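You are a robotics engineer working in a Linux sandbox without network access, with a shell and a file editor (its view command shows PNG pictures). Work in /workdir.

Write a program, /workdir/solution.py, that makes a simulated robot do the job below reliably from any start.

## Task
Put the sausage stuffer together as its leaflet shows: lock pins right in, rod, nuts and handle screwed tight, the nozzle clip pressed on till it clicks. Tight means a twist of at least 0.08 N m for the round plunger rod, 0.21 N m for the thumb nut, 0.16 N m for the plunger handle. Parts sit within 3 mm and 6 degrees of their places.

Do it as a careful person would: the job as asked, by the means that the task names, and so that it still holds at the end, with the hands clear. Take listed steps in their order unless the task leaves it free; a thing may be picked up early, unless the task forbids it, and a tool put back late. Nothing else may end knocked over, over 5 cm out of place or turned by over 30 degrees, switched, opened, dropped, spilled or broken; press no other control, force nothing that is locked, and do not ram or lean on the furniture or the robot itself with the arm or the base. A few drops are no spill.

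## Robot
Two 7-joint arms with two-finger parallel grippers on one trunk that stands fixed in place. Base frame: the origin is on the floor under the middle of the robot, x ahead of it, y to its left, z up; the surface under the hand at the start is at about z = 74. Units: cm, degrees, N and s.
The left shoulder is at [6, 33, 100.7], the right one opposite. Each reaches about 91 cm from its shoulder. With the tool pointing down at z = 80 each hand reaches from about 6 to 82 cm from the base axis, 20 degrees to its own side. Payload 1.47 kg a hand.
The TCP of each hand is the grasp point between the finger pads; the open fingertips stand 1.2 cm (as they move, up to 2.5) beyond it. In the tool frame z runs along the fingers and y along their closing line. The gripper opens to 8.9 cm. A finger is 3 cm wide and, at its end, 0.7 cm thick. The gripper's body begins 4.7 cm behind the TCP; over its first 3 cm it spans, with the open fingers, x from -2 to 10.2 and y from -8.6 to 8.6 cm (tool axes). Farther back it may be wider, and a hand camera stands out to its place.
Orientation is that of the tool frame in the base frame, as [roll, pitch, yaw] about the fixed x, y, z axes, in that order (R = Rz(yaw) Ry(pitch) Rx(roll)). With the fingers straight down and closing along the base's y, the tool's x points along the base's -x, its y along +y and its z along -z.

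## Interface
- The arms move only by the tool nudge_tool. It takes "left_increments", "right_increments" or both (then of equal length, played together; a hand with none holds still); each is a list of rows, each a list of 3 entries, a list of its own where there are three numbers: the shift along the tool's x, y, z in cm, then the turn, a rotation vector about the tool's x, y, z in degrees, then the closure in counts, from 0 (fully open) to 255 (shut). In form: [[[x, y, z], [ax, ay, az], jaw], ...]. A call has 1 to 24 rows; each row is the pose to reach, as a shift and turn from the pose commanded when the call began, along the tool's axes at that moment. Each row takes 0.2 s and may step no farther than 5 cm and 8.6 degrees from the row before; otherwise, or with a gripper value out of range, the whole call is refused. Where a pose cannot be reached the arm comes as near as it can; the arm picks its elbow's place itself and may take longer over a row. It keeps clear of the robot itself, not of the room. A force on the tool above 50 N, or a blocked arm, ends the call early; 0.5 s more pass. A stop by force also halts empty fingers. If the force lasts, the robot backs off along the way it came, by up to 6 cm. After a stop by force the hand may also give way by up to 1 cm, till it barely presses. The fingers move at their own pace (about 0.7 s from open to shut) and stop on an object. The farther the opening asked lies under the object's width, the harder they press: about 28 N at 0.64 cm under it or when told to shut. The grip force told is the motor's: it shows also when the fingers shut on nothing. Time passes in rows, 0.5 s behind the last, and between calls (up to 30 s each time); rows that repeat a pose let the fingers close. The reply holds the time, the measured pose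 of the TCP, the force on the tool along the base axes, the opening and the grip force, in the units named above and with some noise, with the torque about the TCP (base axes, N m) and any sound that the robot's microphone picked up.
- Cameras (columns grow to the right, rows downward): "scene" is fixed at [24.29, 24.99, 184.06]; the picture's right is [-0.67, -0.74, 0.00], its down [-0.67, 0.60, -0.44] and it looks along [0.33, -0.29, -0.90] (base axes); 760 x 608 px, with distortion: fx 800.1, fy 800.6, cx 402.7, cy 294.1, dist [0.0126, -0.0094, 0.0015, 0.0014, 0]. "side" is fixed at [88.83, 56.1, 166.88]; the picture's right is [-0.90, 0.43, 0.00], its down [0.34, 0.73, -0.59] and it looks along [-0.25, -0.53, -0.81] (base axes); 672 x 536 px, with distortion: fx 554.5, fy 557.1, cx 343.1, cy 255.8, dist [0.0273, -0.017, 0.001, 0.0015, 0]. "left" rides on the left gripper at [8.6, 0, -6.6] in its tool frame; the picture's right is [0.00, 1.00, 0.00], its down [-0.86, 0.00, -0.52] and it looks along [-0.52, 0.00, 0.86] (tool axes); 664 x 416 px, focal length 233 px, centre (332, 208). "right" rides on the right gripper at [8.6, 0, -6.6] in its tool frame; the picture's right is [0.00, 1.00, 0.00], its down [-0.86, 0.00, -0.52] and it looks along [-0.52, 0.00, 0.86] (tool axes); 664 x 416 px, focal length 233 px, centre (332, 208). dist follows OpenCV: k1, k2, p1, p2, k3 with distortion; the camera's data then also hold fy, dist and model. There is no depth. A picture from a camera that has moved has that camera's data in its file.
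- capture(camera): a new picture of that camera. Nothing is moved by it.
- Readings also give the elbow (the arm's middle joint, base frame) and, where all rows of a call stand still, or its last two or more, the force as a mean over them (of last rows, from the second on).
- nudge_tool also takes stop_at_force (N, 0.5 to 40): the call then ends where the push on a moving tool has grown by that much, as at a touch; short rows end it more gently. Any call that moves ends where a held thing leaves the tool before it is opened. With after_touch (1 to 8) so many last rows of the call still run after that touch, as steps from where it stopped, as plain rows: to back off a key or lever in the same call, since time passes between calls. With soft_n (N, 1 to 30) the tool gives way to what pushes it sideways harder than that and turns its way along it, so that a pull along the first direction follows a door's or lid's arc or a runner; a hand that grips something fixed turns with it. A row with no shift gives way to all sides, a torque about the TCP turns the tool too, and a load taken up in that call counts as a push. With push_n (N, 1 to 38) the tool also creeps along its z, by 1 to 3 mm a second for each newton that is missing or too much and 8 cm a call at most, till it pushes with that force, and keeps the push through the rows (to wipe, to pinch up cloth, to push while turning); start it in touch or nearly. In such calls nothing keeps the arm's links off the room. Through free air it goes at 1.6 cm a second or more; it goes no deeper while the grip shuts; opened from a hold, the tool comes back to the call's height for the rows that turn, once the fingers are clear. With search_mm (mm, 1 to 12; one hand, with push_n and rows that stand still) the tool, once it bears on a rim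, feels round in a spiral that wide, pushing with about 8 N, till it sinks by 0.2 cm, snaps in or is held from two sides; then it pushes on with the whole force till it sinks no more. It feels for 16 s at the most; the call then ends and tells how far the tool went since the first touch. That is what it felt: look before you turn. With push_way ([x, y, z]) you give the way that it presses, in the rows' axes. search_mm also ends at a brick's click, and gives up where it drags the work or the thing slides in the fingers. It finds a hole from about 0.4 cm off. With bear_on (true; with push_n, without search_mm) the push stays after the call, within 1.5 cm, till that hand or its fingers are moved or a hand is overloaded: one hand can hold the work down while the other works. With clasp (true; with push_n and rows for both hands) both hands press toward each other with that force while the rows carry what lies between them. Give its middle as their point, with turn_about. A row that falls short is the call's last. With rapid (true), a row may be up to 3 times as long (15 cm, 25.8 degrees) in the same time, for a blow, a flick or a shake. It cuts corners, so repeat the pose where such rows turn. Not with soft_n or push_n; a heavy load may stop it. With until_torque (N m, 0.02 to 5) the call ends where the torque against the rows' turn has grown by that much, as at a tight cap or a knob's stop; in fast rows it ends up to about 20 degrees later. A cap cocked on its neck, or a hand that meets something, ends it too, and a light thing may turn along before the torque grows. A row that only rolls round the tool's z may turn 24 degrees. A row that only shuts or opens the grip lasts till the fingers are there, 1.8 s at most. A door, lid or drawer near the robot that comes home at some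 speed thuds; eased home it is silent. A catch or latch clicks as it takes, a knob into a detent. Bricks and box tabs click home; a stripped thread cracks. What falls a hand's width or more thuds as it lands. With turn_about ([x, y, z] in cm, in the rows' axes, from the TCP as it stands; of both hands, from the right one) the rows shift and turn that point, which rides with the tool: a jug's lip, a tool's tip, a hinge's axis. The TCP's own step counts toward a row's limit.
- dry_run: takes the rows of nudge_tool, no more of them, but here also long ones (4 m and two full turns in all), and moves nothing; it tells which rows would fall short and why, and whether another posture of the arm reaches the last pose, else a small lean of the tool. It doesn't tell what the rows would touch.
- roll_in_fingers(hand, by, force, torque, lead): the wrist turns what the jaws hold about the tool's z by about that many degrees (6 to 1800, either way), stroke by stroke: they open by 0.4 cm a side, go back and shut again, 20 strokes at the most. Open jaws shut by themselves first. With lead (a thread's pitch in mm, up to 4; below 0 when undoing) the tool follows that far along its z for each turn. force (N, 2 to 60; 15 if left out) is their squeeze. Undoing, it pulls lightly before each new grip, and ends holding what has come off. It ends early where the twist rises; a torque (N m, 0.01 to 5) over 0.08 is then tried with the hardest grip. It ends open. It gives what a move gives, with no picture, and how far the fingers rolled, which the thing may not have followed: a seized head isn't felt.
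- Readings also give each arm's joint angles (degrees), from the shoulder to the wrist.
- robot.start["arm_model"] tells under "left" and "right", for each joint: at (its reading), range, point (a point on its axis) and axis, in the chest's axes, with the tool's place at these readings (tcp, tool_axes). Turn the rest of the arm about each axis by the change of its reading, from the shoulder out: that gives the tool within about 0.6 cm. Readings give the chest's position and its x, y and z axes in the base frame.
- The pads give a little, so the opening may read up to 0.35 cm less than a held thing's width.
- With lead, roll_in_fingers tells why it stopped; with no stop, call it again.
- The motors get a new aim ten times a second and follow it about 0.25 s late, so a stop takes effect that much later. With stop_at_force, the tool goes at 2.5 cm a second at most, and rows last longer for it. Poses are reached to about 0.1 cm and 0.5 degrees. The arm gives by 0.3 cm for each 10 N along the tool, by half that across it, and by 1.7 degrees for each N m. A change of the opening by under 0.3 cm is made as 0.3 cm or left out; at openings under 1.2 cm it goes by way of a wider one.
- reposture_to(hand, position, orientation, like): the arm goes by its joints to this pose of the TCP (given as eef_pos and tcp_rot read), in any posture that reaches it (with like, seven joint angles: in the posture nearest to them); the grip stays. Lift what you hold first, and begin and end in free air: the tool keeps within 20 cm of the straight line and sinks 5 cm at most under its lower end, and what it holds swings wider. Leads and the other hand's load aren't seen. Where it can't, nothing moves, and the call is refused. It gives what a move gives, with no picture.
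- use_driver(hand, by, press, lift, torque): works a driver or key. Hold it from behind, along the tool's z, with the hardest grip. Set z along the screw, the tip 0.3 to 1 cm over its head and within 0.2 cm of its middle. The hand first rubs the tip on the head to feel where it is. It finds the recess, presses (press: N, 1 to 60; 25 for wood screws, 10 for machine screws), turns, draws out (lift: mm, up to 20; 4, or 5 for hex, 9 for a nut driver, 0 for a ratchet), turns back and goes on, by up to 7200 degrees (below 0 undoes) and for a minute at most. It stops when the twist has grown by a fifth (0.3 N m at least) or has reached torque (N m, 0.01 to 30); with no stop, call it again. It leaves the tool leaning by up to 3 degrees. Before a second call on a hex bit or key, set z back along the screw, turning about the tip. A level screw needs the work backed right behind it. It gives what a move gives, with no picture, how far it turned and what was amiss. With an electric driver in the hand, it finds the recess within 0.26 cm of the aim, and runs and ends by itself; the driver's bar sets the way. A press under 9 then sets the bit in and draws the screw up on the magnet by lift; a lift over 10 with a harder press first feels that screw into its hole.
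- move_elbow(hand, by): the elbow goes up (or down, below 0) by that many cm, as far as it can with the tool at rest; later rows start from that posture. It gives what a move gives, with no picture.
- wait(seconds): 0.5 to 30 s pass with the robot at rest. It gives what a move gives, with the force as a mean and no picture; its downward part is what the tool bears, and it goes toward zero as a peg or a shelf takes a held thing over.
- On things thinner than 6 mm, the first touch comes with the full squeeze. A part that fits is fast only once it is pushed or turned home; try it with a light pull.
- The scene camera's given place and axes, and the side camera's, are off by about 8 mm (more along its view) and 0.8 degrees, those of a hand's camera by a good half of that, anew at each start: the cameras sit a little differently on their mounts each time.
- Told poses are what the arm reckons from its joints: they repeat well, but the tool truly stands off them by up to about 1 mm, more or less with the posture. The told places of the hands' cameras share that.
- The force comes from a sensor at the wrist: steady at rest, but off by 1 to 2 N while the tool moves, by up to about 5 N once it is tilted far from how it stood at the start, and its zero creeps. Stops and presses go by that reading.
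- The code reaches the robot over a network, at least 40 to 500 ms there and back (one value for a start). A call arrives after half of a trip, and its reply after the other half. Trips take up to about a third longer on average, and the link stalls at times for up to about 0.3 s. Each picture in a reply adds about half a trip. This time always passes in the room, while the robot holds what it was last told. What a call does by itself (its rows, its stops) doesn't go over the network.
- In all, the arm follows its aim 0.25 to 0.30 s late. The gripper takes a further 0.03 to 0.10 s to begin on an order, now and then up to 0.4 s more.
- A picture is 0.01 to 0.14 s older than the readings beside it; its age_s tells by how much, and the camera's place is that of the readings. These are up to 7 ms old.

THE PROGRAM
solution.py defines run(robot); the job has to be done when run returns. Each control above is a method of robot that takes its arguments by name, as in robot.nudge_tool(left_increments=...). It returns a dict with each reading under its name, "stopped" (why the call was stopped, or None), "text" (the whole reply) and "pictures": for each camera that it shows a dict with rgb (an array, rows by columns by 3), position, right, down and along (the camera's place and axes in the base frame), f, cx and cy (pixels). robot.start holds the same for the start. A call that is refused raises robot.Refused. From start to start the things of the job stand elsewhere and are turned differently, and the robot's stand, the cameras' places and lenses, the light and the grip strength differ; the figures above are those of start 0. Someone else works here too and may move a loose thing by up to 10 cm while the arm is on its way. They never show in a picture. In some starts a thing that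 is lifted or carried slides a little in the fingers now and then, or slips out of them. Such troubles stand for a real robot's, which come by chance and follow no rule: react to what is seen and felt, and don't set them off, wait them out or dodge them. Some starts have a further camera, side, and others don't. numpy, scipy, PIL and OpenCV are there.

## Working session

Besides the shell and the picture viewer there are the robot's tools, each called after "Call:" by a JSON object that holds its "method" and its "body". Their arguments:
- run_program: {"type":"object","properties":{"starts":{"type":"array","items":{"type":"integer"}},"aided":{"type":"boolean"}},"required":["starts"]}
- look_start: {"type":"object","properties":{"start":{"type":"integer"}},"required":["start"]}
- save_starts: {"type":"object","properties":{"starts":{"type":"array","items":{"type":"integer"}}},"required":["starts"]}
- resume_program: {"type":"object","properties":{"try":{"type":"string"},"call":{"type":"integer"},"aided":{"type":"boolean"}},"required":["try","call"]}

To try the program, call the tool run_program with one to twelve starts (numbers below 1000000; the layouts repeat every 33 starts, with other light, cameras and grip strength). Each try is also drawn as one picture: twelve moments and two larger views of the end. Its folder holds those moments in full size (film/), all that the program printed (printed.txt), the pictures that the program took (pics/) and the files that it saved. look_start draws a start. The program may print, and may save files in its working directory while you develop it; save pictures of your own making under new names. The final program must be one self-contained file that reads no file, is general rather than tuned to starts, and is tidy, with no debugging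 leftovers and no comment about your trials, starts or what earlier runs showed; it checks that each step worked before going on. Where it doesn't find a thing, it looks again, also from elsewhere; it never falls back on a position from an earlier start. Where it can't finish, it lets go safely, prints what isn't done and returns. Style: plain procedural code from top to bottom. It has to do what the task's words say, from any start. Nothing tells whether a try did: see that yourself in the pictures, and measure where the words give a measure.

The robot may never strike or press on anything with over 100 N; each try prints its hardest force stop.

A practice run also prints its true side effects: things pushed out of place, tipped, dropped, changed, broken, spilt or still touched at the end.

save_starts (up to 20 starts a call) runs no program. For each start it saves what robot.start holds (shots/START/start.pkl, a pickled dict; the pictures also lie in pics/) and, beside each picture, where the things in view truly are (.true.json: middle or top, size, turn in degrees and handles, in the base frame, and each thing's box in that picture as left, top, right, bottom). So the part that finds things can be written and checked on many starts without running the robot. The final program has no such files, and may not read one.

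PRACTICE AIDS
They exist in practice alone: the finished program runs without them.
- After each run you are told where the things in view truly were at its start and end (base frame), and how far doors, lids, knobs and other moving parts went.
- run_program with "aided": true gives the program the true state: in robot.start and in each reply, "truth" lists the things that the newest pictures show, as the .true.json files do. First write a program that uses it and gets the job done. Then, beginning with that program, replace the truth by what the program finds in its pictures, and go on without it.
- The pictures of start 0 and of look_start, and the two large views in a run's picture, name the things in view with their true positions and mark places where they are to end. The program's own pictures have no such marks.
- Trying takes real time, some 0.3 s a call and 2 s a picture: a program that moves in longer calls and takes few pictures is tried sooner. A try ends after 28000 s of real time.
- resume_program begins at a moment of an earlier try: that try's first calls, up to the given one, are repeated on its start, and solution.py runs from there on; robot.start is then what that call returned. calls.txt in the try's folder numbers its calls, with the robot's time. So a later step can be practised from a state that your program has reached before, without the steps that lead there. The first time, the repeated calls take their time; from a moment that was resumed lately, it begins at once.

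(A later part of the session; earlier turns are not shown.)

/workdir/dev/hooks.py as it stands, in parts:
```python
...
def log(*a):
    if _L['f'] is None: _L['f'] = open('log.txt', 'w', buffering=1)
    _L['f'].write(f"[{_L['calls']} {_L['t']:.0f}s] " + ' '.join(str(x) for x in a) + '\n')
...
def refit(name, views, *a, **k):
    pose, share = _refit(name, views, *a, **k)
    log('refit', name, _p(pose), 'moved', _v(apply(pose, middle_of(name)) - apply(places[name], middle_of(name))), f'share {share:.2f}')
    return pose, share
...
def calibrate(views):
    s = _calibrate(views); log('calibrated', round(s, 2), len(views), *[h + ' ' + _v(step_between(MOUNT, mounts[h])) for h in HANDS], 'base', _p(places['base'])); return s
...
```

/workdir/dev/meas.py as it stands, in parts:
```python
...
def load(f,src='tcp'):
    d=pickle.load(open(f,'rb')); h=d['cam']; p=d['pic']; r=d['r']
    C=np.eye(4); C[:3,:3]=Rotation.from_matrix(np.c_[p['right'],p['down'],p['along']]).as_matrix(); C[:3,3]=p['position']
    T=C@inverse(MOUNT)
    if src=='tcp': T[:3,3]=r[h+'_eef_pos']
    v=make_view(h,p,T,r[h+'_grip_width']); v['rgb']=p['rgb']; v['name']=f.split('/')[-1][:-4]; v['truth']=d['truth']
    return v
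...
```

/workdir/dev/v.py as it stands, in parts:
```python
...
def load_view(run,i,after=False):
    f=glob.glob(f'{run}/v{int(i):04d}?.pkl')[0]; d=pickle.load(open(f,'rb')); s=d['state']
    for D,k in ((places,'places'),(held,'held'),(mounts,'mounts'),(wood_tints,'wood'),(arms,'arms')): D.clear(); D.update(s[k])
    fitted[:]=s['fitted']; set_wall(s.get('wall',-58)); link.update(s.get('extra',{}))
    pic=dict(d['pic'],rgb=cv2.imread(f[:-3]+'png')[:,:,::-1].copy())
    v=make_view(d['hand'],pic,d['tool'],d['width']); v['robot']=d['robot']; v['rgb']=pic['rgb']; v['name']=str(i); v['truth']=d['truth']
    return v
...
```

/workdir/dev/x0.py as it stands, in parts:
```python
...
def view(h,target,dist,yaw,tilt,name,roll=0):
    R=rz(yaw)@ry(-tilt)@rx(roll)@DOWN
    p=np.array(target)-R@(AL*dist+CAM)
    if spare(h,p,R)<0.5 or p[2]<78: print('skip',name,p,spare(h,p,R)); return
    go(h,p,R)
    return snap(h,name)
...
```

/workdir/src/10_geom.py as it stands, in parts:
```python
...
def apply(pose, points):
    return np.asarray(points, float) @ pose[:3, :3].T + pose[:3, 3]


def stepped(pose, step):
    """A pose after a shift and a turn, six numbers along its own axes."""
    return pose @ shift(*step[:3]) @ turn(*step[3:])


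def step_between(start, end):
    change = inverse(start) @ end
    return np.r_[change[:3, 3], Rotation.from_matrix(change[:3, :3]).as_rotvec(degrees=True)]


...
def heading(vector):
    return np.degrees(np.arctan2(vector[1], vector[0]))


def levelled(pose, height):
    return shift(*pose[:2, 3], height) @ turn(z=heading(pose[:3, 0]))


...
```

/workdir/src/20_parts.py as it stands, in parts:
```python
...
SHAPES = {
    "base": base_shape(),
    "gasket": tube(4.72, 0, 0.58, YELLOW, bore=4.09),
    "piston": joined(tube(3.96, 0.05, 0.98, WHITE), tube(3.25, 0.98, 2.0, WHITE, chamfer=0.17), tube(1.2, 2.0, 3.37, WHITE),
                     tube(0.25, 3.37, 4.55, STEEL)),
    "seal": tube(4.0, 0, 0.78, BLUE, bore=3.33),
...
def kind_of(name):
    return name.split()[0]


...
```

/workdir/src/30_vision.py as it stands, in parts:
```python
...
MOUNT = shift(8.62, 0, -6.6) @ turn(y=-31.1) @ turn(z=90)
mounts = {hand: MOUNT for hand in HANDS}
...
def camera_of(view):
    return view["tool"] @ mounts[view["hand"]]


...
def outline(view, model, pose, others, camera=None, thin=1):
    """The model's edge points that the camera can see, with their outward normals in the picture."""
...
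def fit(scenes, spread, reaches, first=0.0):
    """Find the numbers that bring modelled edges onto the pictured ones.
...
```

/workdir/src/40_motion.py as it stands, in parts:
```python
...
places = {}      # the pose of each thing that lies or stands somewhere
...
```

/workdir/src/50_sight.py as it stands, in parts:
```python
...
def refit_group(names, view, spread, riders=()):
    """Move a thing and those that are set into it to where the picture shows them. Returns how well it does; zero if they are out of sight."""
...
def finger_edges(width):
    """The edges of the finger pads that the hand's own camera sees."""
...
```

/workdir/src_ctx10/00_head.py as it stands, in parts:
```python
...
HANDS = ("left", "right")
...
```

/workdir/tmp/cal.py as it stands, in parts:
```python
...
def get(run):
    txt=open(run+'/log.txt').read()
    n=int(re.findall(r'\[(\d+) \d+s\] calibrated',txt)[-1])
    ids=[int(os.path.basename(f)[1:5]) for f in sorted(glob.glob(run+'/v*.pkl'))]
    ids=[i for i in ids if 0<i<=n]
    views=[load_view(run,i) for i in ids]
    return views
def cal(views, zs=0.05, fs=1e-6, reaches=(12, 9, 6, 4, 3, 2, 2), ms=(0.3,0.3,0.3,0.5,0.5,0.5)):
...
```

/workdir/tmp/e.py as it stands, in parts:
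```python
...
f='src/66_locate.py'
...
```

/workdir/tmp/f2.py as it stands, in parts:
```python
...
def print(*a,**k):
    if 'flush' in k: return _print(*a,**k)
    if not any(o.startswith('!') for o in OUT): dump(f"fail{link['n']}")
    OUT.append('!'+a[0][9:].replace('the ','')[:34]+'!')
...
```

```bash
cd /workdir && cat > tmp/t.py <<'E'
exec(open('/workdir/tmp/cal.py').read().split("if __name__=='__main__':\n    import inspect")[0])
for run in ['044_start37','044_start47','044_start36']:
    views=get('/workdir/runs/'+run)
    places['base']=levelled(places['base'],74.0)
    n,s,b,m=cal(views,zs=0.002)
    places['base']=b
    for k,h in enumerate(HANDS): mounts[h]=stepped(MOUNT,m[k])
    print(run,s,b[:3,3].round(2),m[0].round(2),m[1].round(2))
    for v in views:
        if len(outline(v,SHAPES['base'],b,v['robot'])['points'])<100: continue
        p,sh=refit('base',[v],(0.5,0.5,0.5,0,0,1),3); p0,s0=refit('base',[v],(0,0,0,0,0,0),1)
        fe=fit(lambda n:[(v,camera_of(v),finger_edges(v['width']),v['tool'],np.zeros((0,17)))],(1e-5,),(2,))[1]
        print('  ',v['name'],v['hand'],(p-b)[:3,3].round(2),round(heading(p[:3,0])-heading(b[:3,0]),2),round(sh,2),round(s0,2),'fingers',round(fe,2))
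E
python3 tmp/t.py
```

```text
044_start37 0.7436151980458239 [69.5  -3.67 74.  ] [ 0.16 -0.7  -0.51 -0.06 -0.26  0.21] [ 0.12  0.04  1.04  0.19 -0.13  0.  ]
   5 left [-0.    0.07  0.04] -0.22 0.81 0.81 fingers 0.87
   7 left [ 0.   -0.04 -0.06] -0.06 0.82 0.82 fingers 0.9
   9 left [ 0.   -0.04 -0.01] -0.11 0.75 0.75 fingers 0.81
   11 left [ 0.03  0.03 -0.05] -0.08 0.69 0.7 fingers 0.65
   15 right [ 0.04  0.17 -0.11] -0.31 0.88 0.8 fingers 0.28
   17 right [0.09 0.09 0.01] -0.22 0.87 0.83 fingers 0.27
   19 right [ 0.09 -0.05 -0.02] -0.15 0.82 0.81 fingers 0.27
   21 right [ 0.2   0.07 -0.15] 0.02 0.81 0.83 fingers 0.33
   23 right [ 0.01 -0.   -0.01] 0.05 0.93 0.93 fingers 0.25
   25 right [0.57 0.13 0.24] 0.05 0.84 0.39 fingers 0.27
   27 right [ 0.25 -0.04  0.05] -0.08 0.9 0.42 fingers 0.29
   30 left [-0.01 -0.    0.08] 0.03 0.88 0.86 fingers 0.95
   32 left [-0.04 -0.01  0.02] -0.14 0.81 0.78 fingers 0.87
   34 left [-0.07  0.05 -0.  ] 0.16 0.88 0.75 fingers 0.91
044_start47 0.7679192996310816 [71.56  9.45 74.  ] [ 0.51  0.32  0.64  0.44  0.16 -0.51] [-0.71 -0.02 -0.37 -0.19  0.05  0.03]
   5 left [ 0.05 -0.05 -0.09] 0.06 0.86 0.87 fingers 0.53
   7 left [-0.01 -0.01  0.02] 0.07 0.86 0.86 fingers 0.58
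   9 left [ 0.08 -0.02 -0.03] -0.07 0.76 0.76 fingers 0.58
   11 left [0.01 0.   0.  ] 0.0 0.75 0.74 fingers 0.55
   15 right [ 0.08  0.02 -0.1 ] -0.12 0.83 0.84 fingers 0.08
   17 right [ 0.   -0.08  0.03] 0.05 0.82 0.82 fingers 0.07
   19 right [-0.06 -0.    0.05] 0.11 0.77 0.78 fingers 0.06
   21 right [-0.14 -0.06  0.07] 0.05 0.76 0.74 fingers 0.09
   23 right [-0.02  0.    0.01] 0.1 0.9 0.9 fingers 0.07
   25 right [-0.35  0.   -0.01] 0.09 0.86 0.39 fingers 0.03
   27 right [-0.01 -0.02  0.05] -0.07 0.84 0.83 fingers 0.03
   30 left [-0.03 -0.    0.02] 0.05 0.89 0.89 fingers 0.6
   32 left [ 0.04 -0.03  0.1 ] 0.04 0.82 0.79 fingers 0.57
   34 left [0.02 0.04 0.09] 0.05 0.87 0.79 fingers 0.61
044_start36 0.8341250777246753 [69.19 -1.86 74.  ] [-0.03 -0.43  0.36  0.05 -0.72  0.74] [-0.01 -0.15  0.28  0.03  0.45 -0.19]
   4 left [ 0.06 -0.03 -0.02] -0.03 0.82 0.82 fingers 0.88
   6 left [ 0.05 -0.   -0.01] 0.1 0.83 0.82 fingers 0.95
   8 left [-0.02  0.02  0.02] 0.07 0.72 0.72 fingers 0.87
   10 left [-0.05 -0.01 -0.02] 0.07 0.69 0.68 fingers 0.87
   14 right [ 0.16  0.04 -0.1 ] -0.12 0.86 0.86 fingers 0.82
   16 right [0.09 0.02 0.01] 0.06 0.83 0.83 fingers 0.77
   18 right [-0.03 -0.    0.01] 0.01 0.82 0.82 fingers 0.82
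   20 right [-0.06 -0.03 -0.05] 0.02 0.8 0.8 fingers 0.71
   22 right [-0.01 -0.02  0.04] 0.01 0.91 0.92 fingers 0.81
   24 right [-0.03 -0.    0.03] 0.11 0.88 0.88 fingers 0.89
   26 right [-0.02 -0.05  0.02] -0.05 0.87 0.87 fingers 0.89
   29 left [-0.02  0.02  0.02] 0.11 0.88 0.88 fingers 0.9
   31 left [0.01 0.01 0.04] 0.06 0.81 0.81 fingers 0.96
   33 left [0.02 0.06 0.03] 0.08 0.91 0.9 fingers 1.0
```

```bash
cd /workdir && cat > tmp/t.py <<'E'
exec(open('/workdir/tmp/cal.py').read().split("if __name__=='__main__':\n    import inspect")[0])
for run in sorted(glob.glob('/workdir/runs/04[0-4]_start*')):
    try: views=get(run)
    except Exception as e: print(run,e); continue
    s=pickle.load(open(run+'/cp_bring_base_near.pkl','rb')); mounts.update(s['mounts']); places['base']=s['places']['base']
    out=[]
    for h in HANDS:
        fe=np.mean([fit(lambda n:[(v,camera_of(v),finger_edges(v['width']),v['tool'],np.zeros((0,17)))],(1e-5,),(2,))[1] for v in views if v['hand']==h])
        bs=min(refit('base',[v],(0,0,0,0,0,0),1)[1] for v in views[-6:] if v['hand']==h)
        out.append(f"{h[0]} f {fe:.2f} b {bs:.2f} {step_between(MOUNT,mounts[h])[:3].round(2)}"+(' <<<' if fe<0.7 or bs<0.7 else ''))
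    print(run[14:],round(places['base'][2,3],2),*out)
E
python3 tmp/t.py
```

```text
/workdir/runs/040_start4 list index out of range
041_start1 74.05 l f 0.88 b 0.79 [ 0.09 -0.17 -0.04] r f 0.96 b 0.81 [0.28 0.2  0.83]
041_start10 74.11 l f 0.97 b 0.86 [ 0.28 -0.07  0.37] r f 0.90 b 0.70 [-0.05 -0.31 -1.02] <<<
041_start11 74.0 l f 0.90 b 0.78 [ 0.2  -0.01  0.19] r f 0.69 b 0.82 [-0.11  0.14  0.3 ] <<<
041_start12 74.0 l f 0.94 b 0.82 [-0.2  -0.19  0.13] r f 0.66 b 0.83 [0.13 0.22 0.19] <<<
041_start13 74.11 l f 0.83 b 0.65 [-0.18 -0.14 -0.89] <<< r f 0.80 b 0.76 [ 0.23 -0.4   0.27]
041_start15 74.04 l f 0.84 b 0.83 [ 0.08  0.41 -0.83] r f 0.90 b 0.78 [ 0.5  -0.31 -0.77]
041_start3 74.06 l f 0.88 b 0.76 [ 0.33 -0.33 -0.1 ] r f 0.91 b 0.83 [ 0.01 -0.35 -0.75]
041_start32 73.97 l f 0.79 b 0.74 [-0.34 -0.82 -1.15] r f 0.73 b 0.69 [ 0.01 -0.3   0.03] <<<
041_start5 74.02 l f 0.91 b 0.78 [ 0.33 -0.13  0.23] r f 0.70 b 0.56 [-0.39 -0.08  0.32] <<<
041_start6 74.01 l f 0.87 b 0.72 [-0.08 -0.04 -0.29] r f 0.86 b 0.72 [ 0.09 -0.33  0.46]
041_start7 74.09 l f 0.95 b 0.83 [-0.43  0.21  0.09] r f 0.79 b 0.33 [0.06 0.55 0.14] <<<
041_start9 73.99 l f 0.78 b 0.40 [-0.55  0.03 -1.14] <<< r f 0.86 b 0.86 [ 0.11  0.2  -0.02]
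042_start14 74.24 l f 0.44 b 0.45 [ 0.02 -0.22 -1.03] <<< r f 0.94 b 0.80 [-0.24  0.13  0.01]
042_start16 74.02 l f 0.87 b 0.62 [-0.01  0.07  0.22] <<< r f 0.92 b 0.81 [-0.15  0.01 -0.35]
042_start17 74.06 l f 0.88 b 0.81 [0.05 0.37 0.05] r f 0.81 b 0.81 [ 0.02  0.31 -0.77]
042_start18 74.06 l f 0.94 b 0.82 [-0.15 -0.17  0.24] r f 0.93 b 0.74 [ 0.45 -0.19 -0.07]
042_start19 74.04 l f 0.95 b 0.82 [-0.15 -0.49 -0.23] r f 0.92 b 0.79 [ 0.09 -0.36 -1.22]
042_start20 74.12 l f 0.90 b 0.74 [-0.33  0.2  -0.44] r f 0.83 b 0.73 [-0.1   0.12  0.58]
042_start21 74.02 l f 0.92 b 0.35 [ 0.45  0.57 -0.24] <<< r f 0.94 b 0.81 [ 0.03 -0.26  0.82]
042_start22 74.03 l f 0.91 b 0.77 [-0.   -0.7   0.39] r f 0.91 b 0.77 [ 0.3   0.09 -1.  ]
042_start23 74.06 l f 0.92 b 0.68 [-0.17 -0.29 -0.51] <<< r f 0.95 b 0.84 [-0.05  0.57  0.16]
042_start24 74.11 l f 0.89 b 0.81 [ 0.35  0.27 -0.94] r f 0.85 b 0.83 [-0.1   0.43  0.09]
042_start25 74.05 l f 0.84 b 0.44 [0.17 0.3  0.5 ] <<< r f 0.85 b 0.80 [0.11 0.16 0.28]
042_start26 74.03 l f 0.73 b 0.76 [ 0.09 -0.24  0.01] r f 0.78 b 0.81 [-0.22  0.11 -0.25]
043_start1 74.06 l f 0.91 b 0.81 [ 0.09 -0.18 -0.04] r f 0.95 b 0.68 [0.28 0.19 0.82] <<<
043_start15 74.09 l f 0.92 b 0.80 [ 0.07  0.35 -0.87] r f 0.91 b 0.79 [ 0.5  -0.32 -0.8 ]
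043_start2 73.9 l f 0.91 b 0.76 [ 0.24  0.18 -0.3 ] r f 0.47 b 0.79 [ 0.37  0.41 -0.15] <<<
043_start27 74.08 l f 0.89 b 0.81 [-0.21  0.38 -0.03] r f 0.93 b 0.81 [0.33 0.12 0.07]
043_start28 74.0 l f 0.82 b 0.74 [-0.36  0.55  0.27] r f 0.81 b 0.69 [-0.15  0.09 -0.39] <<<
043_start29 74.04 l f 0.84 b 0.68 [0.44 0.1  0.04] <<< r f 0.89 b 0.86 [-0.36  0.15 -1.01]
043_start30 74.04 l f 0.91 b 0.79 [0.05 0.07 0.16] r f 0.96 b 0.81 [-0.23 -0.18  0.31]
043_start31 74.12 l f 0.91 b 0.76 [-0.05  0.01  1.17] r f 0.83 b 0.56 [-0.08 -0.03 -0.73] <<<
043_start33 74.11 l f 0.86 b 0.74 [ 0.05  0.11 -0.31] r f 0.84 b 0.82 [ 0.43 -0.08 -0.6 ]
043_start4 73.99 l f 0.87 b 0.88 [-0.17  0.52  0.43] r f 0.30 b 0.43 [ 0.06  0.31 -0.2 ] <<<
043_start5 74.02 l f 0.92 b 0.79 [ 0.33 -0.15  0.22] r f 0.62 b 0.56 [-0.37 -0.07  0.34] <<<
043_start8 73.99 l f 0.93 b 0.79 [ 0.24 -0.01 -0.19] r f 0.80 b 0.66 [ 0.1  -0.76 -0.66] <<<
044_start36 74.01 l f 0.91 b 0.81 [-0.03 -0.43  0.35] r f 0.84 b 0.86 [-0.01 -0.15  0.27]
044_start37 74.33 l f 0.09 b 0.34 [ 0.38 -0.43 -0.62] <<< r f 0.82 b 0.73 [0.08 0.29 0.9 ]
044_start38 74.06 l f 0.95 b 0.80 [-0.16 -0.22  1.21] r f 0.91 b 0.77 [ 0.18  0.08 -1.16]
044_start39 74.01 l f 0.80 b 0.63 [-0.41 -0.14  0.24] <<< r f 0.93 b 0.81 [-0.17  0.22  0.08]
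044_start40 74.1 l f 0.95 b 0.78 [ 0.23 -0.13  0.3 ] r f 0.96 b 0.78 [-0.17  0.03  0.21]
044_start41 74.03 l f 0.67 b 0.78 [ 0.16 -0.13 -0.18] <<< r f 0.91 b 0.75 [ 0.47 -0.34 -0.26]
044_start42 74.14 l f 0.91 b 0.66 [-0.24  0.11 -0.3 ] <<< r f 0.73 b 0.38 [-0.12  0.21  0.52] <<<
044_start43 74.03 l f 0.69 b 0.81 [ 0.01 -0.04 -0.14] <<< r f 0.74 b 0.73 [-0.02  0.14  0.49]
044_start44 74.03 l f 0.93 b 0.79 [ 0.11  0.   -0.76] r f 0.93 b 0.77 [-0.19 -0.1  -0.1 ]
044_start45 74.04 l f 0.92 b 0.74 [ 0.12  0.56 -0.12] r f 0.88 b 0.80 [-0.36  0.19 -0.85]
044_start46 74.0 l f 0.88 b 0.78 [-0.45 -0.02 -0.28] r f 0.71 b 0.75 [ 0.51 -0.01 -0.89]
044_start47 74.15 l f 0.95 b 0.82 [0.51 0.37 0.54] r f 0.27 b 0.41 [-0.72  0.09 -0.49] <<<
```

```bash
cd /workdir && cat > tmp/cal2.py <<'E'
exec(open('/workdir/tmp/cal.py').read().split("if __name__=='__main__':\n    import inspect")[0])
import time
def quality(views):
    out=[]
    for h in HANDS:
        fe=np.mean([fit(lambda n:[(v,camera_of(v),finger_edges(v['width']),v['tool'],np.zeros((0,17)))],(1e-5,),(2,))[1] for v in views if v['hand']==h])
        bs=min(refit('base',[v],(0,0,0,0,0,0),1)[1] for v in views[-6:] if v['hand']==h)
        out.append(f"{h[0]} f {fe:.2f} b {bs:.2f} {step_between(MOUNT,mounts[h]).round(2)}"+(' <<<' if fe<0.7 or bs<0.7 else ''))
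    return ' '.join(out)
def by_fingers(hand, views):
    pads=[(view, finger_edges(view['width'])) for view in views if view['hand']==hand][:4]
    def scenes(numbers):
        return [(view, view['tool'] @ stepped(MOUNT, numbers), edges, view['tool'], edges['solids']) for view, edges in pads]
    fits=[fit(scenes,(0.4,0.4,0.7,0.2,0.2,0.4),(12,8,5,3,2),np.r_[x,y,z,0,0,0]) for x,y,z in itertools.product((-0.5,0,0.5),(-0.5,0,0.5),(-0.7,0.7))]
    numbers,share,_=max(fits,key=lambda f:f[1]-0.02*np.linalg.norm(f[0][:3]))
    mounts[hand]=stepped(MOUNT,numbers); return share
if __name__=='__main__':
  for run in sys.argv[1:]:
    run='/workdir/runs/'+run
    views=get(run)
    s=pickle.load(open(run+'/cp_bring_base_near.pkl','rb')); mounts.update(s['mounts']); places['base']=s['places']['base']
    print(run[14:],'old',round(places['base'][2,3],2),quality(views))
    t=time.time()
    sh=[by_fingers(h,views) for h in HANDS]
    places['base']=levelled(places['base'],74.0)
    print('   fingers',round(time.time()-t,1),quality(views))
    calibrate(views)
    print('   joint',places['base'][:3,3].round(2),quality(views))
    calibrate(views)
    print('   again',places['base'][:3,3].round(2),quality(views))
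E
(python3 tmp/cal2.py 044_start37 044_start47 044_start42 043_start4 043_start2 > tmp/c1.txt & python3 tmp/cal2.py 042_start14 042_start21 042_start25 041_start7 041_start9 > tmp/c2.txt; wait; cat tmp/c1.txt tmp/c2.txt | tr -s ' ')
```

```text
044_start37 old 74.33 l f 0.09 b 0.34 [ 0.38 -0.43 -0.62 -0.19 -0.36 0.14] <<< r f 0.82 b 0.73 [ 0.08 0.29 0.9 -0.01 -0.14 0. ]
 fingers 0.8 l f 0.86 b 0.39 [ 0.1 -0.63 -0.54 0.03 0.01 0.16] <<< r f 0.94 b 0.44 [ 0.05 0.23 0.86 -0.02 -0. -0.16] <<<
 joint [69.76 -3.61 74.32] l f 0.08 b 0.34 [ 0.38 -0.43 -0.62 -0.19 -0.36 0.13] <<< r f 0.84 b 0.73 [ 0.09 0.29 0.9 -0.01 -0.14 -0. ]
 again [69.77 -3.62 74.37] l f 0.12 b 0.32 [ 0.39 -0.4 -0.65 -0.19 -0.37 0.13] <<< r f 0.78 b 0.78 [ 0.08 0.29 0.89 -0.05 -0.13 0.02]
044_start47 old 74.15 l f 0.95 b 0.82 [ 0.51 0.37 0.54 0.38 0.15 -0.54] r f 0.27 b 0.41 [-0.72 0.09 -0.49 -0.17 0.06 0.05] <<<
 fingers 1.1 l f 0.95 b 0.45 [ 0.54 0.3 0.56 0.01 0.01 -0.49] <<< r f 0.92 b 0.33 [-0.57 -0.13 -0.44 0. -0.03 0.02] <<<
 joint [71.55 9.45 74.16] l f 0.95 b 0.82 [ 0.51 0.37 0.54 0.38 0.15 -0.54] r f 0.27 b 0.40 [-0.72 0.1 -0.49 -0.16 0.06 0.05] <<<
 again [71.55 9.45 74.17] l f 0.95 b 0.82 [ 0.51 0.37 0.54 0.37 0.15 -0.54] r f 0.25 b 0.41 [-0.72 0.1 -0.49 -0.16 0.07 0.05] <<<
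044_start42 old 74.14 l f 0.91 b 0.66 [-0.24 0.11 -0.3 0.18 0.37 0.19] <<< r f 0.73 b 0.38 [-0.12 0.21 0.52 -0.18 0.1 0.26] <<<
 fingers 0.9 l f 0.91 b 0.46 [-0.15 0.1 -0.31 0. 0.04 0.3 ] <<< r f 0.91 b 0.57 [-0.08 0.19 0.53 0.01 0.05 0.38] <<<
 joint [67.93 9.88 74.13] l f 0.89 b 0.63 [-0.24 0.1 -0.29 0.18 0.37 0.19] <<< r f 0.78 b 0.42 [-0.12 0.2 0.52 -0.18 0.08 0.26] <<<
 again [67.93 9.89 74.16] l f 0.90 b 0.69 [-0.24 0.11 -0.3 0.17 0.38 0.19] <<< r f 0.67 b 0.36 [-0.13 0.22 0.51 -0.18 0.11 0.26] <<<
043_start4 old 73.99 l f 0.87 b 0.88 [-0.17 0.52 0.43 -0.42 0.08 0.71] r f 0.30 b 0.43 [ 0.06 0.31 -0.2 0.32 0.3 -0.29] <<<
 fingers 0.8 l f 0.94 b 0.75 [-0.19 0.58 0.35 -0.04 0.06 0.73] r f 0.93 b 0.47 [ 0.04 0.19 -0.27 -0. 0. -0.16] <<<
 joint [69.57 -3.6 74. ] l f 0.89 b 0.87 [-0.17 0.52 0.43 -0.42 0.08 0.71] r f 0.26 b 0.42 [ 0.06 0.31 -0.21 0.32 0.29 -0.3 ] <<<
 again [69.57 -3.6 74. ] l f 0.88 b 0.87 [-0.17 0.52 0.43 -0.42 0.08 0.72] r f 0.27 b 0.43 [ 0.06 0.31 -0.21 0.32 0.3 -0.29] <<<
043_start2 old 73.9 l f 0.91 b 0.76 [ 0.24 0.18 -0.3 0.28 0.02 -0.09] r f 0.47 b 0.79 [ 0.37 0.41 -0.15 0.32 0.08 -0.7 ] <<<
 fingers 0.9 l f 0.92 b 0.71 [ 0.23 0.1 -0.32 0.01 0.02 -0.05] r f 0.91 b 0.66 [ 0.4 0.43 -0.31 -0.01 -0.03 -0.57] <<<
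 joint [70.12 8.09 73.9 ] l f 0.91 b 0.76 [ 0.24 0.18 -0.3 0.28 0.02 -0.09] r f 0.47 b 0.80 [ 0.37 0.41 -0.15 0.32 0.08 -0.7 ] <<<
 again [70.13 8.09 73.89] l f 0.90 b 0.76 [ 0.25 0.17 -0.29 0.29 0.02 -0.09] r f 0.48 b 0.80 [ 0.37 0.4 -0.13 0.31 0.08 -0.7 ] <<<
042_start14 old 74.24 l f 0.44 b 0.45 [ 0.02 -0.22 -1.03 0.07 -0.51 -0.31] <<< r f 0.94 b 0.80 [-0.24 0.13 0.01 0.2 -0.24 0.01]
 fingers 1.0 l f 0.90 b 0.43 [-0.13 -0.35 -0.99 0.01 -0.07 -0.4 ] <<< r f 0.94 b 0.46 [-0.29 0.11 -0. 0.01 -0.06 -0.18] <<<
 joint [71.54 9.43 74.23] l f 0.45 b 0.45 [ 0.01 -0.22 -1.03 0.07 -0.5 -0.31] <<< r f 0.93 b 0.81 [-0.24 0.13 0.01 0.2 -0.24 0.01]
 again [71.54 9.43 74.25] l f 0.43 b 0.45 [ 0.02 -0.21 -1.04 0.07 -0.51 -0.31] <<< r f 0.94 b 0.80 [-0.24 0.14 0. 0.19 -0.23 0.01]
042_start21 old 74.02 l f 0.92 b 0.35 [ 0.45 0.57 -0.24 -0.19 -0.34 -0.27] <<< r f 0.94 b 0.81 [ 0.03 -0.26 0.82 0.33 -0.26 -0.26]
 fingers 0.8 l f 0.92 b 0.39 [ 0.39 0.6 -0.25 -0.04 -0.02 -0.24] <<< r f 0.93 b 0.73 [-0.01 -0.31 0.84 0.04 -0.06 -0.26]
 joint [68.01 9.08 74.02] l f 0.92 b 0.35 [ 0.45 0.57 -0.24 -0.19 -0.34 -0.27] <<< r f 0.94 b 0.81 [ 0.03 -0.26 0.82 0.33 -0.26 -0.26]
 again [68.01 9.08 74.02] l f 0.92 b 0.34 [ 0.45 0.57 -0.24 -0.19 -0.34 -0.27] <<< r f 0.94 b 0.81 [ 0.03 -0.26 0.82 0.33 -0.26 -0.26]
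042_start25 old 74.05 l f 0.84 b 0.44 [ 0.17 0.3 0.5 -0.25 -0.32 -0.11] <<< r f 0.85 b 0.80 [ 0.11 0.16 0.28 -0.68 0.33 0.26]
 fingers 0.8 l f 0.90 b 0.52 [ 0.11 0.28 0.45 -0.01 -0.01 -0.11] <<< r f 0.88 b 0.52 [ 0.15 0.26 0.16 -0.03 0.04 0.22] <<<
 joint [66.8 8.27 74.04] l f 0.84 b 0.45 [ 0.17 0.3 0.5 -0.24 -0.31 -0.11] <<< r f 0.83 b 0.81 [ 0.11 0.15 0.28 -0.67 0.33 0.26]
 again [66.8 8.27 74.05] l f 0.84 b 0.44 [ 0.17 0.3 0.5 -0.24 -0.32 -0.11] <<< r f 0.85 b 0.80 [ 0.11 0.16 0.27 -0.68 0.33 0.26]
041_start7 old 74.09 l f 0.95 b 0.83 [-0.43 0.21 0.09 0.38 0.38 0.18] r f 0.79 b 0.33 [0.06 0.55 0.14 0.76 0.17 0.38] <<<
 fingers 0.9 l f 0.95 b 0.57 [-0.36 0.13 0.09 0.01 0.04 0.27] <<< r f 0.89 b 0.34 [0.06 0.46 0.17 0. 0.02 0.1 ] <<<
 joint [70.09 6.2 74.09] l f 0.95 b 0.83 [-0.43 0.21 0.09 0.38 0.38 0.18] r f 0.79 b 0.33 [0.06 0.55 0.14 0.76 0.17 0.37] <<<
 again [70.09 6.2 74.1 ] l f 0.95 b 0.83 [-0.43 0.21 0.09 0.38 0.38 0.18] r f 0.80 b 0.33 [0.06 0.55 0.14 0.77 0.18 0.39] <<<
041_start9 old 73.99 l f 0.78 b 0.40 [-0.55 0.03 -1.14 -0.24 -0.14 -0.49] <<< r f 0.86 b 0.86 [ 0.11 0.2 -0.02 -0.32 -0.8 -0.58]
 fingers 0.8 l f 0.85 b 0.38 [-0.53 0.11 -1.18 -0.02 -0.06 -0.3 ] <<< r f 0.90 b 0.50 [-0.05 0.22 -0.07 -0.02 -0.12 -0.59] <<<
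 joint [67.85 9.78 73.99] l f 0.79 b 0.39 [-0.55 0.04 -1.14 -0.24 -0.14 -0.49] <<< r f 0.86 b 0.86 [ 0.11 0.2 -0.02 -0.32 -0.8 -0.58]
 again [67.85 9.78 73.99] l f 0.78 b 0.40 [-0.55 0.03 -1.14 -0.24 -0.14 -0.49] <<< r f 0.86 b 0.86 [ 0.11 0.2 -0.02 -0.32 -0.8 -0.58]
```

```bash
cd /workdir && cat > tmp/t.py <<'E'
exec(open('/workdir/tmp/cal2.py').read().split("if __name__=='__main__':\n  for run")[0])
for run in sys.argv[1:]:
    run='/workdir/runs/'+run
    views=get(run)
    s=pickle.load(open(run+'/cp_bring_base_near.pkl','rb')); mounts.update(s['mounts']); b0=levelled(s['places']['base'],74.0)
    print(run[14:],[(t['centre'],t['yaw']) for v in views for t in (v['truth'] or []) if 'base' in t['name']][:1])
    for h in HANDS:
        by_fingers(h,views)
        vs=[v for v in views if v['hand']==h]
        for tag,sub in (('bench',vs[:4]),('close',vs[4:]),('all',vs)):
            places['base']=b0
            n,sh,b,m=cal(sub,zs=0.3)
            print('  ',h,tag,round(sh,2),b[:3,3].round(2),round(heading(b[:3,0]),2),m[HANDS.index(h)].round(2))
E
(python3 tmp/t.py 044_start37 043_start4 044_start36 > tmp/c1.txt & python3 tmp/t.py 044_start47 042_start14 042_start21 > tmp/c2.txt; wait; cat tmp/c1.txt tmp/c2.txt | tr -s ' ')
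```

```text
044_start37 [([69.6, -3.6, 77.7], -83.0)]
 left bench 0.78 [69.46 -3.64 73.96] 6.62 [ 0.17 -0.64 -0.52 0.01 -0.22 0.37]
 left close 0.83 [69.48 -3.68 73.98] 6.64 [ 0.23 -0.57 -0.48 0.37 -0.44 0.41]
 left all 0.8 [69.47 -3.67 74.01] 6.85 [ 0.16 -0.68 -0.53 -0.01 -0.27 0.22]
 right bench 0.85 [69.8 -3.53 74.22] 6.67 [ 0.09 0.23 0.89 0. -0.09 0.05]
 right close 0.83 [69.76 -3.63 74.41] 7.15 [ 0.05 0.16 0.89 -0.52 -0.02 -0.19]
 right all 0.83 [69.8 -3.62 74.36] 6.75 [ 0.1 0.25 0.9 -0.1 -0.18 0.05]
043_start4 [([69.6, -3.6, 77.7], -83.0)]
 left bench 0.84 [69.5 -3.58 73.87] 6.74 [-0.21 0.55 0.37 -0.22 0.16 0.76]
 left close 0.89 [69.56 -3.6 74.01] 6.59 [-0.16 0.52 0.43 -0.41 0.08 0.91]
 left all 0.87 [69.56 -3.59 74.02] 6.79 [-0.18 0.53 0.41 -0.42 0.1 0.71]
 right bench 0.79 [69.54 -3.66 73.92] 6.71 [-0.04 0.25 -0.31 0.36 0.29 -0.35]
 right close 0.83 [69.62 -3.77 74.07] 6.61 [ 0.01 0.22 -0.28 0.08 0.11 -0.25]
 right all 0.81 [69.62 -3.76 74.06] 6.7 [-0.01 0.24 -0.28 0.16 0.14 -0.34]
044_start36 [([69.2, -1.9, 77.7], -91.0)]
 left bench 0.77 [69.24 -1.79 73.97] -0.53 [-0.07 -0.45 0.33 0.04 -0.54 0.72]
 left close 0.87 [69.19 -1.84 74.02] -0.33 [-0.09 -0.44 0.37 0.01 -0.56 0.48]
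 left all 0.82 [69.19 -1.84 74.03] -0.58 [-0.04 -0.43 0.35 0.04 -0.69 0.71]
 right bench 0.83 [69.32 -2. 74.07] -0.77 [ 0.03 -0.17 0.22 -0.14 0.17 -0.21]
 right close 0.89 [69.17 -1.87 73.98] -0.6 [-0.04 -0.14 0.32 0.1 0.59 -0.24]
 right all 0.85 [69.17 -1.88 74.02] -0.74 [-0. -0.15 0.26 0.05 0.45 -0.16]
044_start47 [([71.5, 9.4, 77.7], -85.0)]
 left bench 0.81 [71.56 9.38 74.04] 4.99 [ 0.53 0.38 0.53 0.49 0.07 -0.54]
 left close 0.86 [71.55 9.45 74.17] 5.0 [ 0.52 0.36 0.56 0.33 0.1 -0.52]
 left all 0.83 [71.55 9.45 74.16] 5.04 [ 0.51 0.37 0.55 0.37 0.15 -0.54]
 right bench 0.81 [71.48 9.38 73.88] 4.91 [-0.54 -0.17 -0.44 -0.17 -0.2 0.05]
 right close 0.85 [71.43 9.49 73.71] 5.24 [-0.62 -0.26 -0.15 -0.18 0.08 -0.14]
 right all 0.82 [71.39 9.45 73.91] 5.09 [-0.57 -0.15 -0.4 -0.15 -0.05 0.01]
042_start14 [([71.5, 9.4, 77.7], -85.0)]
 left bench 0.82 [71.41 9.42 74.05] 4.85 [-0.03 -0.31 -1.01 0.23 -0.49 -0.3 ]
 left close 0.86 [71.45 9.39 74.09] 4.8 [ 0.01 -0.3 -0.97 0.21 -0.61 -0.24]
 left all 0.84 [71.44 9.4 74.1 ] 4.92 [-0.02 -0.32 -0.98 0.13 -0.53 -0.34]
 right bench 0.83 [71.75 9.51 74.35] 4.95 [-0.21 0.07 0.06 -0.06 -0.21 0.26]
 right close 0.89 [71.55 9.43 74.25] 4.81 [-0.21 0.16 0.03 0.26 -0.31 0.18]
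 right all 0.85 [71.55 9.43 74.27] 5.03 [-0.24 0.14 0. 0.17 -0.23 -0.01]
042_start21 [([68.0, 9.1, 77.7], -112.0)]
 left bench 0.83 [68.18 9.11 74. ] -22.47 [ 0.42 0.55 -0.22 -0.36 -0.19 -0.27]
 left close 0.76 [68.13 9.16 74.06] -22.53 [ 0.41 0.53 -0.18 -0.46 -0.07 -0.23]
 left all 0.8 [68.15 9.16 74.04] -22.59 [ 0.42 0.56 -0.2 -0.36 -0.14 -0.22]
 right bench 0.83 [68.17 8.91 74.13] -22.72 [ 0.09 -0.3 0.83 0.14 -0.51 -0.12]
 right close 0.86 [67.98 9.08 74.01] -22.68 [ 0.08 -0.25 0.88 0.36 -0.36 -0.13]
 right all 0.85 [67.98 9.08 74.03] -22.53 [ 0.03 -0.25 0.83 0.36 -0.24 -0.25]
```

```bash
cd /workdir && cat > tmp/t.py <<'E'
exec(open('/workdir/tmp/cal2.py').read().split("if __name__=='__main__':\n  for run")[0])
for run in sys.argv[1:]:
    views=get(run)
    s=pickle.load(open(run+'/cp_bring_base_near.pkl','rb')); mounts.update(s['mounts']); b0=levelled(s['places']['base'],74.0)
    tr=np.array([t['centre'] for v in views for t in (v['truth'] or []) if 'base' in t['name']][0])*(1,1,0)+(0,0,74)
    out=[]
    for h in HANDS:
        vs=[v for v in views if v['hand']==h]
        places['base']=b0
        n,sh,b,m=cal(vs,zs=0.3)
        off=np.mean([np.array(d['pic']['position'])-apply(d['tool'],MOUNT[:3,3]) for f in sorted(glob.glob(f'{run}/v*{h[0]}.pkl'))[:20] for d in [pickle.load(open(f,'rb'))]],0)
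        out.append(f"{h[0]} {sh:.2f} {(b[:3,3]-tr).round(2)} picoff {off.round(2)}")
    print(run[5:],*out)
E
(python3 tmp/t.py runs/044_start* runs/043_start[1-3]* > tmp/c1.txt & python3 tmp/t.py runs/042_start* runs/043_start[4-8]* > tmp/c2.txt; wait; cat tmp/c1.txt tmp/c2.txt | tr -s ' ')
```

```text
044_start36 l 0.82 [-0.01 0.06 0.03] picoff [ 0.13 -0.01 0.01] r 0.85 [-0.03 0.02 0.02] picoff [ 0.06 -0.02 0.02]
044_start37 l 0.80 [-0.14 -0.07 0.01] picoff [-0. -0.12 0.01] r 0.83 [ 0.2 -0.02 0.35] picoff [-0. -0.07 0.01]
044_start38 l 0.87 [-0.02 0.01 0.06] picoff [0.03 0.12 0.02] r 0.82 [-0.05 0.1 0.01] picoff [0.02 0.06 0.01]
044_start39 l 0.77 [0.04 0.04 0.08] picoff [-0.08 -0.06 0.03] r 0.82 [-0.04 0. -0.01] picoff [-0.05 -0.03 0.02]
044_start40 l 0.84 [ 0.04 -0. 0.11] picoff [-0.04 0.09 0.02] r 0.83 [-0.03 0.04 0.07] picoff [-0.02 0.05 0.03]
044_start41 l 0.84 [-0.05 -0.02 0.05] picoff [0.1 0. 0.02] r 0.83 [ 0.02 -0.07 0.04] picoff [ 0.04 -0.01 0.02]
044_start42 l 0.84 [0.06 0.03 0.22] picoff [0.09 0.07 0.02] r 0.83 [-0.07 -0.06 0.08] picoff [0.04 0.03 0. ]
044_start43 l 0.85 [0.02 0.04 0.03] picoff [0.02 0.11 0.01] r 0.77 [0.05 0.01 0.08] picoff [0.02 0.04 0.03]
044_start44 l 0.85 [-0.01 0.07 0.07] picoff [0.09 0.06 0.03] r 0.85 [-0. -0.02 0.06] picoff [0.06 0.02 0.03]
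044_start45 l 0.80 [-0.01 -0.17 0.03] picoff [-0.01 0.1 0.01] r 0.82 [-0.06 -0.1 0.02] picoff [0. 0.04 0.01]
044_start46 l 0.85 [-0.09 0.04 0.01] picoff [0.12 0. 0.02] r 0.79 [-0.03 -0. 0.07] picoff [ 0.06 -0.01 0.02]
044_start47 l 0.83 [0.05 0.05 0.16] picoff [-0. -0.12 0.01] r 0.82 [-0.11 0.05 -0.09] picoff [-0.01 -0.06 0.01]
043_start1 l 0.85 [-0. 0.04 0.04] picoff [0. 0.14 0.01] r 0.83 [-0.05 0.09 0.04] picoff [0.02 0.06 0.02]
043_start15 l 0.86 [-0. -0.05 0.11] picoff [ 0.01 -0.09 0.04] r 0.84 [-0.03 -0.01 0.05] picoff [ 0. -0.05 0.02]
043_start2 l 0.83 [-0.01 0.12 -0.09] picoff [ 0.09 -0.01 0.02] r 0.84 [0.03 0.03 0.09] picoff [ 0.04 -0.01 0.02]
043_start27 l 0.85 [0.02 0.04 0.07] picoff [-0.09 0.05 0.03] r 0.84 [0.02 0.03 0.1 ] picoff [-0.05 0.04 0.02]
043_start28 l 0.79 [-0.01 0.06 0.04] picoff [ 0.02 0.15 -0.06] r 0.78 [-0.02 0.05 -0.03] picoff [0.02 0.07 0.02]
043_start29 l 0.76 [-0.02 0.06 0. ] picoff [ 0.08 -0.08 0.01] r 0.85 [-0.03 0.01 0.09] picoff [ 0.03 -0.05 0. ]
043_start30 l 0.84 [-0. 0.03 0.06] picoff [-0.13 0. 0.03] r 0.86 [-0.02 -0.01 0.07] picoff [-0.06 0.02 0.03]
043_start31 l 0.83 [ 0.01 -0.02 0.15] picoff [0.09 0.08 0.03] r 0.79 [-0.08 0.04 0.03] picoff [0.05 0.03 0.01]
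043_start33 l 0.74 [ 0.04 -0.02 0.1 ] picoff [-0.01 0.13 0.01] r 0.84 [ 0.02 -0.07 0.16] picoff [0. 0.06 0.02]
042_start14 l 0.84 [-0.06 -0. 0.1 ] picoff [-0.14 -0.05 0.02] r 0.85 [0.05 0.03 0.27] picoff [-0.07 -0.02 0.01]
042_start16 l 0.77 [-0.03 -0.05 -0.01] picoff [ 0.1 -0.02 0.02] r 0.83 [-0.05 0.03 0.02] picoff [ 0.05 -0.03 0.02]
042_start17 l 0.82 [-0.02 0.08 0.04] picoff [ 0.02 -0.13 0.01] r 0.82 [0.02 0.09 0.07] picoff [-0.01 -0.07 0.01]
042_start18 l 0.85 [-0.01 0.01 0.04] picoff [-0.11 0.07 0.01] r 0.82 [-0.01 0.08 0.07] picoff [-0.06 0.05 0.02]
042_start19 l 0.87 [-0.15 0.03 0.04] picoff [ 0.06 -0.08 0.02] r 0.84 [-0.14 0.1 -0.02] picoff [ 0.03 -0.03 -0.22]
042_start20 l 0.80 [-0.03 0. 0.17] picoff [0.11 0.08 0.01] r 0.80 [0.07 0.02 0.07] picoff [0.06 0.03 0.02]
042_start21 l 0.80 [0.15 0.06 0.04] picoff [-0.09 0.11 0.01] r 0.85 [-0.02 -0.02 0.03] picoff [-0.03 0.06 0.02]
042_start22 l 0.83 [-0.03 0.07 0.09] picoff [ 0.1 -0.01 0.02] r 0.83 [-0.07 0.02 0.02] picoff [ 0.05 -0.02 0.02]
042_start23 l 0.76 [-0.05 -0.02 0.1 ] picoff [0.03 0.09 0.03] r 0.84 [ 0.01 -0.05 0.06] picoff [ 0.01 0.05 -0. ]
042_start24 l 0.84 [-0.03 -0.01 0.09] picoff [ 0.05 0.15 -0. ] r 0.81 [-0.02 0.03 0.1 ] picoff [0.04 0.06 0.01]
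042_start25 l 0.81 [ 0.04 -0.01 0.08] picoff [-0.01 -0.08 0.02] r 0.84 [ 0.11 -0.16 0.1 ] picoff [-0.02 -0.05 0.01]
042_start26 l 0.83 [-0.08 0.01 0.07] picoff [0.07 0.09 0.01] r 0.84 [-0.02 -0.01 0.04] picoff [0.04 0.03 0.02]
043_start4 l 0.87 [-0.04 0.01 0.02] picoff [-0.12 -0.03 0.02] r 0.81 [ 0.02 -0.16 0.06] picoff [-0.07 0.01 0.02]
043_start5 l 0.83 [-0.11 -0.01 -0. ] picoff [0.02 0.12 0.02] r 0.81 [-0.08 0.2 -0.11] picoff [0.02 0.04 0.03]
043_start8 l 0.83 [-0.13 -0.02 -0.01] picoff [-0.05 -0.11 0.01] r 0.77 [-0.03 -0.04 0.03] picoff [-0.03 -0.06 0.02]
```

```bash
cd /workdir && cat > tmp/t.py <<'E'
exec(open('/workdir/tmp/cal2.py').read().split("if __name__=='__main__':\n  for run")[0])
for run in sys.argv[1:]:
    views=get(run)
    s=pickle.load(open(run+'/cp_bring_base_near.pkl','rb')); mounts.update(s['mounts']); b0=levelled(s['places']['base'],74.0)
    M={}
    for h in HANDS:
        places['base']=b0
        n,sh,b,m=cal([v for v in views if v['hand']==h],zs=0.3); M[h]=stepped(MOUNT,m[HANDS.index(h)])
    ids=[int(x) for x in re.findall(r'\[(\d+) \d+s\] machine moved',open(run+'/log.txt').read())]
    print(run)
    for i in ids[:24]:
        v=load_view(run,i); mounts.update(M)
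        tr=[t['centre'] for t in (v['truth'] or []) if 'base' in t['name']]
        if not tr: continue
        plain=[n for n in fitted if kind_of(n) in ('gasket','barrel','post')]
        sh=refit_group(['base']+plain,v,(0.3,0.3,0.3,0,0,0.5),fitted)
        print('  ',i,v['hand'],round(sh,2),(places['base'][:3,3]-np.array(tr[0])*(1,1,0)-(0,0,74)).round(2),'tool',v['tool'][:3,3].round(0),v['tool'][:3,2].round(1))
E
python3 tmp/t.py runs/044_start37 runs/042_start14 | tr -s ' '; grep "inserted\|THREAD\|pressed" runs/044_start37/log.txt | head -12
```

```text
runs/044_start37
 118 right 0.88 [0.24 0.02 0.42] tool [60. -7. 87.] [ 0. -0. -1.]
 120 right 0.85 [0.22 0.02 0.4 ] tool [60. -7. 85.] [ 0. -0. -1.]
 125 right 0.89 [0.26 0.05 0.41] tool [60. -6. 89.] [-0. -0. -1.]
 136 right 0.91 [0.24 0.06 0.4 ] tool [59. -3. 89.] [-0. 0. -1.]
 138 right 0.9 [0.22 0.05 0.43] tool [59. -3. 87.] [-0. 0. -1.]
 143 right 0.9 [0.25 0.07 0.39] tool [59. -3. 91.] [ 0. -0. -1.]
 234 right 0.91 [0.24 0.06 0.34] tool [61. -5. 89.] [ 0. 0. -1.]
 241 right 0.92 [0.28 0.07 0.38] tool [61. -5. 91.] [ 0. 0. -1.]
 358 right 0.88 [0.26 0. 0.43] tool [ 59. -3. 101.] [-0. 0. -1.]
 417 right 0.95 [ 0.16 -0.02 0.28] tool [59. -2. 97.] [ 0. -0. -1.]
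 421 right 0.95 [ 0.15 -0.03 0.27] tool [59. -2. 97.] [ 0. 0. -1.]
 424 right 0.94 [ 0.15 -0.03 0.31] tool [ 59. -2. 102.] [ 0. 0. -1.]
 437 right 0.0 [ 0.16 -0.03 0.12] tool [ 59. -2. 108.] [-0.2 0.7 -0.7]
 439 right 0.84 [ 0.22 -0.12 0.31] tool [59. -2. 92.] [-0.2 0.7 -0.7]
 444 right 0.83 [ 0.25 -0.11 0.28] tool [60. -6. 93.] [-0.2 0.7 -0.7]
 463 left 0.89 [-0.16 0.01 -0.06] tool [ 59. -11. 96.] [ 0.4 0. -0.9]
 465 left 0.88 [-0.12 -0. -0.05] tool [ 58. -11. 95.] [ 0.4 0. -0.9]
 470 left 0.89 [-0.14 -0.01 -0.04] tool [ 56. -11. 97.] [ 0.4 0. -0.9]
 483 left 0.8 [-0.15 -0.04 0. ] tool [58. 8. 91.] [ 0. -0.8 -0.6]
 485 left 0.82 [-0.15 -0.05 -0.01] tool [58. 8. 90.] [ 0. -0.8 -0.6]
 492 left 0.72 [-0.14 -0.12 0.01] tool [58. 12. 90.] [ 0. -0.8 -0.5]
 503 left 0.75 [-0.14 0.02 0.06] tool [51. 7. 79.] [-0.2 -0.9 -0.5]
 505 left 0.78 [-0.16 0.03 0.06] tool [53. 8. 79.] [-0.2 -0.9 -0.5]
 534 right 0.85 [ 0.1 -0.03 0.44] tool [ 51. -11. 79.] [ 0.9 0. -0.5]
runs/042_start14
 103 right 0.91 [0.16 0.02 0.22] tool [59. 3. 87.] [ 0. -0. -1.]
 105 right 0.88 [0.12 0.04 0.22] tool [59. 3. 85.] [ 0. -0. -1.]
 110 right 0.89 [0.09 0.03 0.19] tool [59. 3. 89.] [ 0. -0. -1.]
 124 right 0.89 [0.11 0.02 0.34] tool [57. 7. 89.] [-0. 0. -1.]
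 126 right 0.89 [ 0.08 -0. 0.25] tool [57. 7. 87.] [-0. 0. -1.]
 131 right 0.87 [0.09 0.03 0.25] tool [57. 7. 91.] [ 0. 0. -1.]
 157 right 0.93 [0.12 0.02 0.2 ] tool [59. 4. 89.] [ 0. 0. -1.]
 164 right 0.94 [0.13 0.01 0.26] tool [59. 4. 91.] [ 0. 0. -1.]
 209 right 0.95 [0.12 0. 0.2 ] tool [ 57. 7. 100.] [-0. 0. -1.]
 270 right 0.95 [0.13 0.02 0.21] tool [57. 7. 97.] [ 0. -0. -1.]
 274 right 0.94 [0.11 0.02 0.23] tool [57. 7. 97.] [ 0. -0. -1.]
 278 right 0.93 [0.12 0.03 0.2 ] tool [57. 7. 97.] [ 0. 0. -1.]
 281 right 0.94 [0.18 0.03 0.24] tool [ 57. 7. 102.] [ 0. -0. -1.]
 294 right 0.0 [0.18 0.03 0.09] tool [ 57. 7. 108.] [-0.3 0.6 -0.7]
 296 right 0.84 [ 0.1 -0.04 0.14] tool [57. 7. 93.] [-0.3 0.6 -0.7]
 301 right 0.89 [ 0.13 -0.06 0.17] tool [59. 4. 93.] [-0.3 0.6 -0.7]
 315 left 0.87 [-0.09 0.01 0.05] tool [56. -1. 96.] [ 0.5 -0. -0.9]
 317 left 0.87 [-0.09 0.02 0.02] tool [56. -1. 95.] [ 0.5 -0. -0.9]
 323 left 0.9 [-0.11 -0.01 0.04] tool [54. -1. 95.] [ 0.5 -0. -0.9]
 337 left 0.84 [-0.07 -0.03 0.01] tool [57. 15. 96.] [ 0.5 -0. -0.9]
 339 left 0.84 [-0.06 -0.06 -0. ] tool [57. 15. 94.] [ 0.5 -0. -0.9]
 345 left 0.86 [-0.09 -0.03 0.02] tool [54. 15. 95.] [ 0.5 -0. -0.9]
 359 left 0.81 [-0.02 0.09 0.15] tool [51. 17. 79.] [-0.3 -0.8 -0.5]
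 361 left 0.81 [-0.04 0.14 0.17] tool [52. 17. 79.] [-0.3 -0.8 -0.5]
[122 280s] inserted gasket 0.03 0.02 0.05 0.30 0.13 0.10
[140 305s] inserted piston -0.04 -0.02 0.09 -0.10 0.06 0.00
[238 480s] inserted seal 0.01 0.05 0.01 0.24 0.10 -0.22
[365 805s] THREAD rod -0.02 -0.05 0.76 0.01 0.00 -0.32
[441 938s] inserted barrel 0.03 -0.02 0.35 -0.12 -0.27 -0.01
[467 975s] inserted post 2 -0.01 -0.03 1.88 -0.02 0.14 -0.01
[488 1023s] inserted post 1 0.04 0.38 1.55 -0.52 -1.76 -0.54
[508 1060s] inserted pin 1 0.87 -0.19 0.06 -0.83 2.75 1.12
[518 1080s] pressed, short 0.13
[539 1116s] inserted pin 2 0.75 0.02 -0.04 0.03 0.28 0.03
[548 1133s] pressed, short -0.06
```

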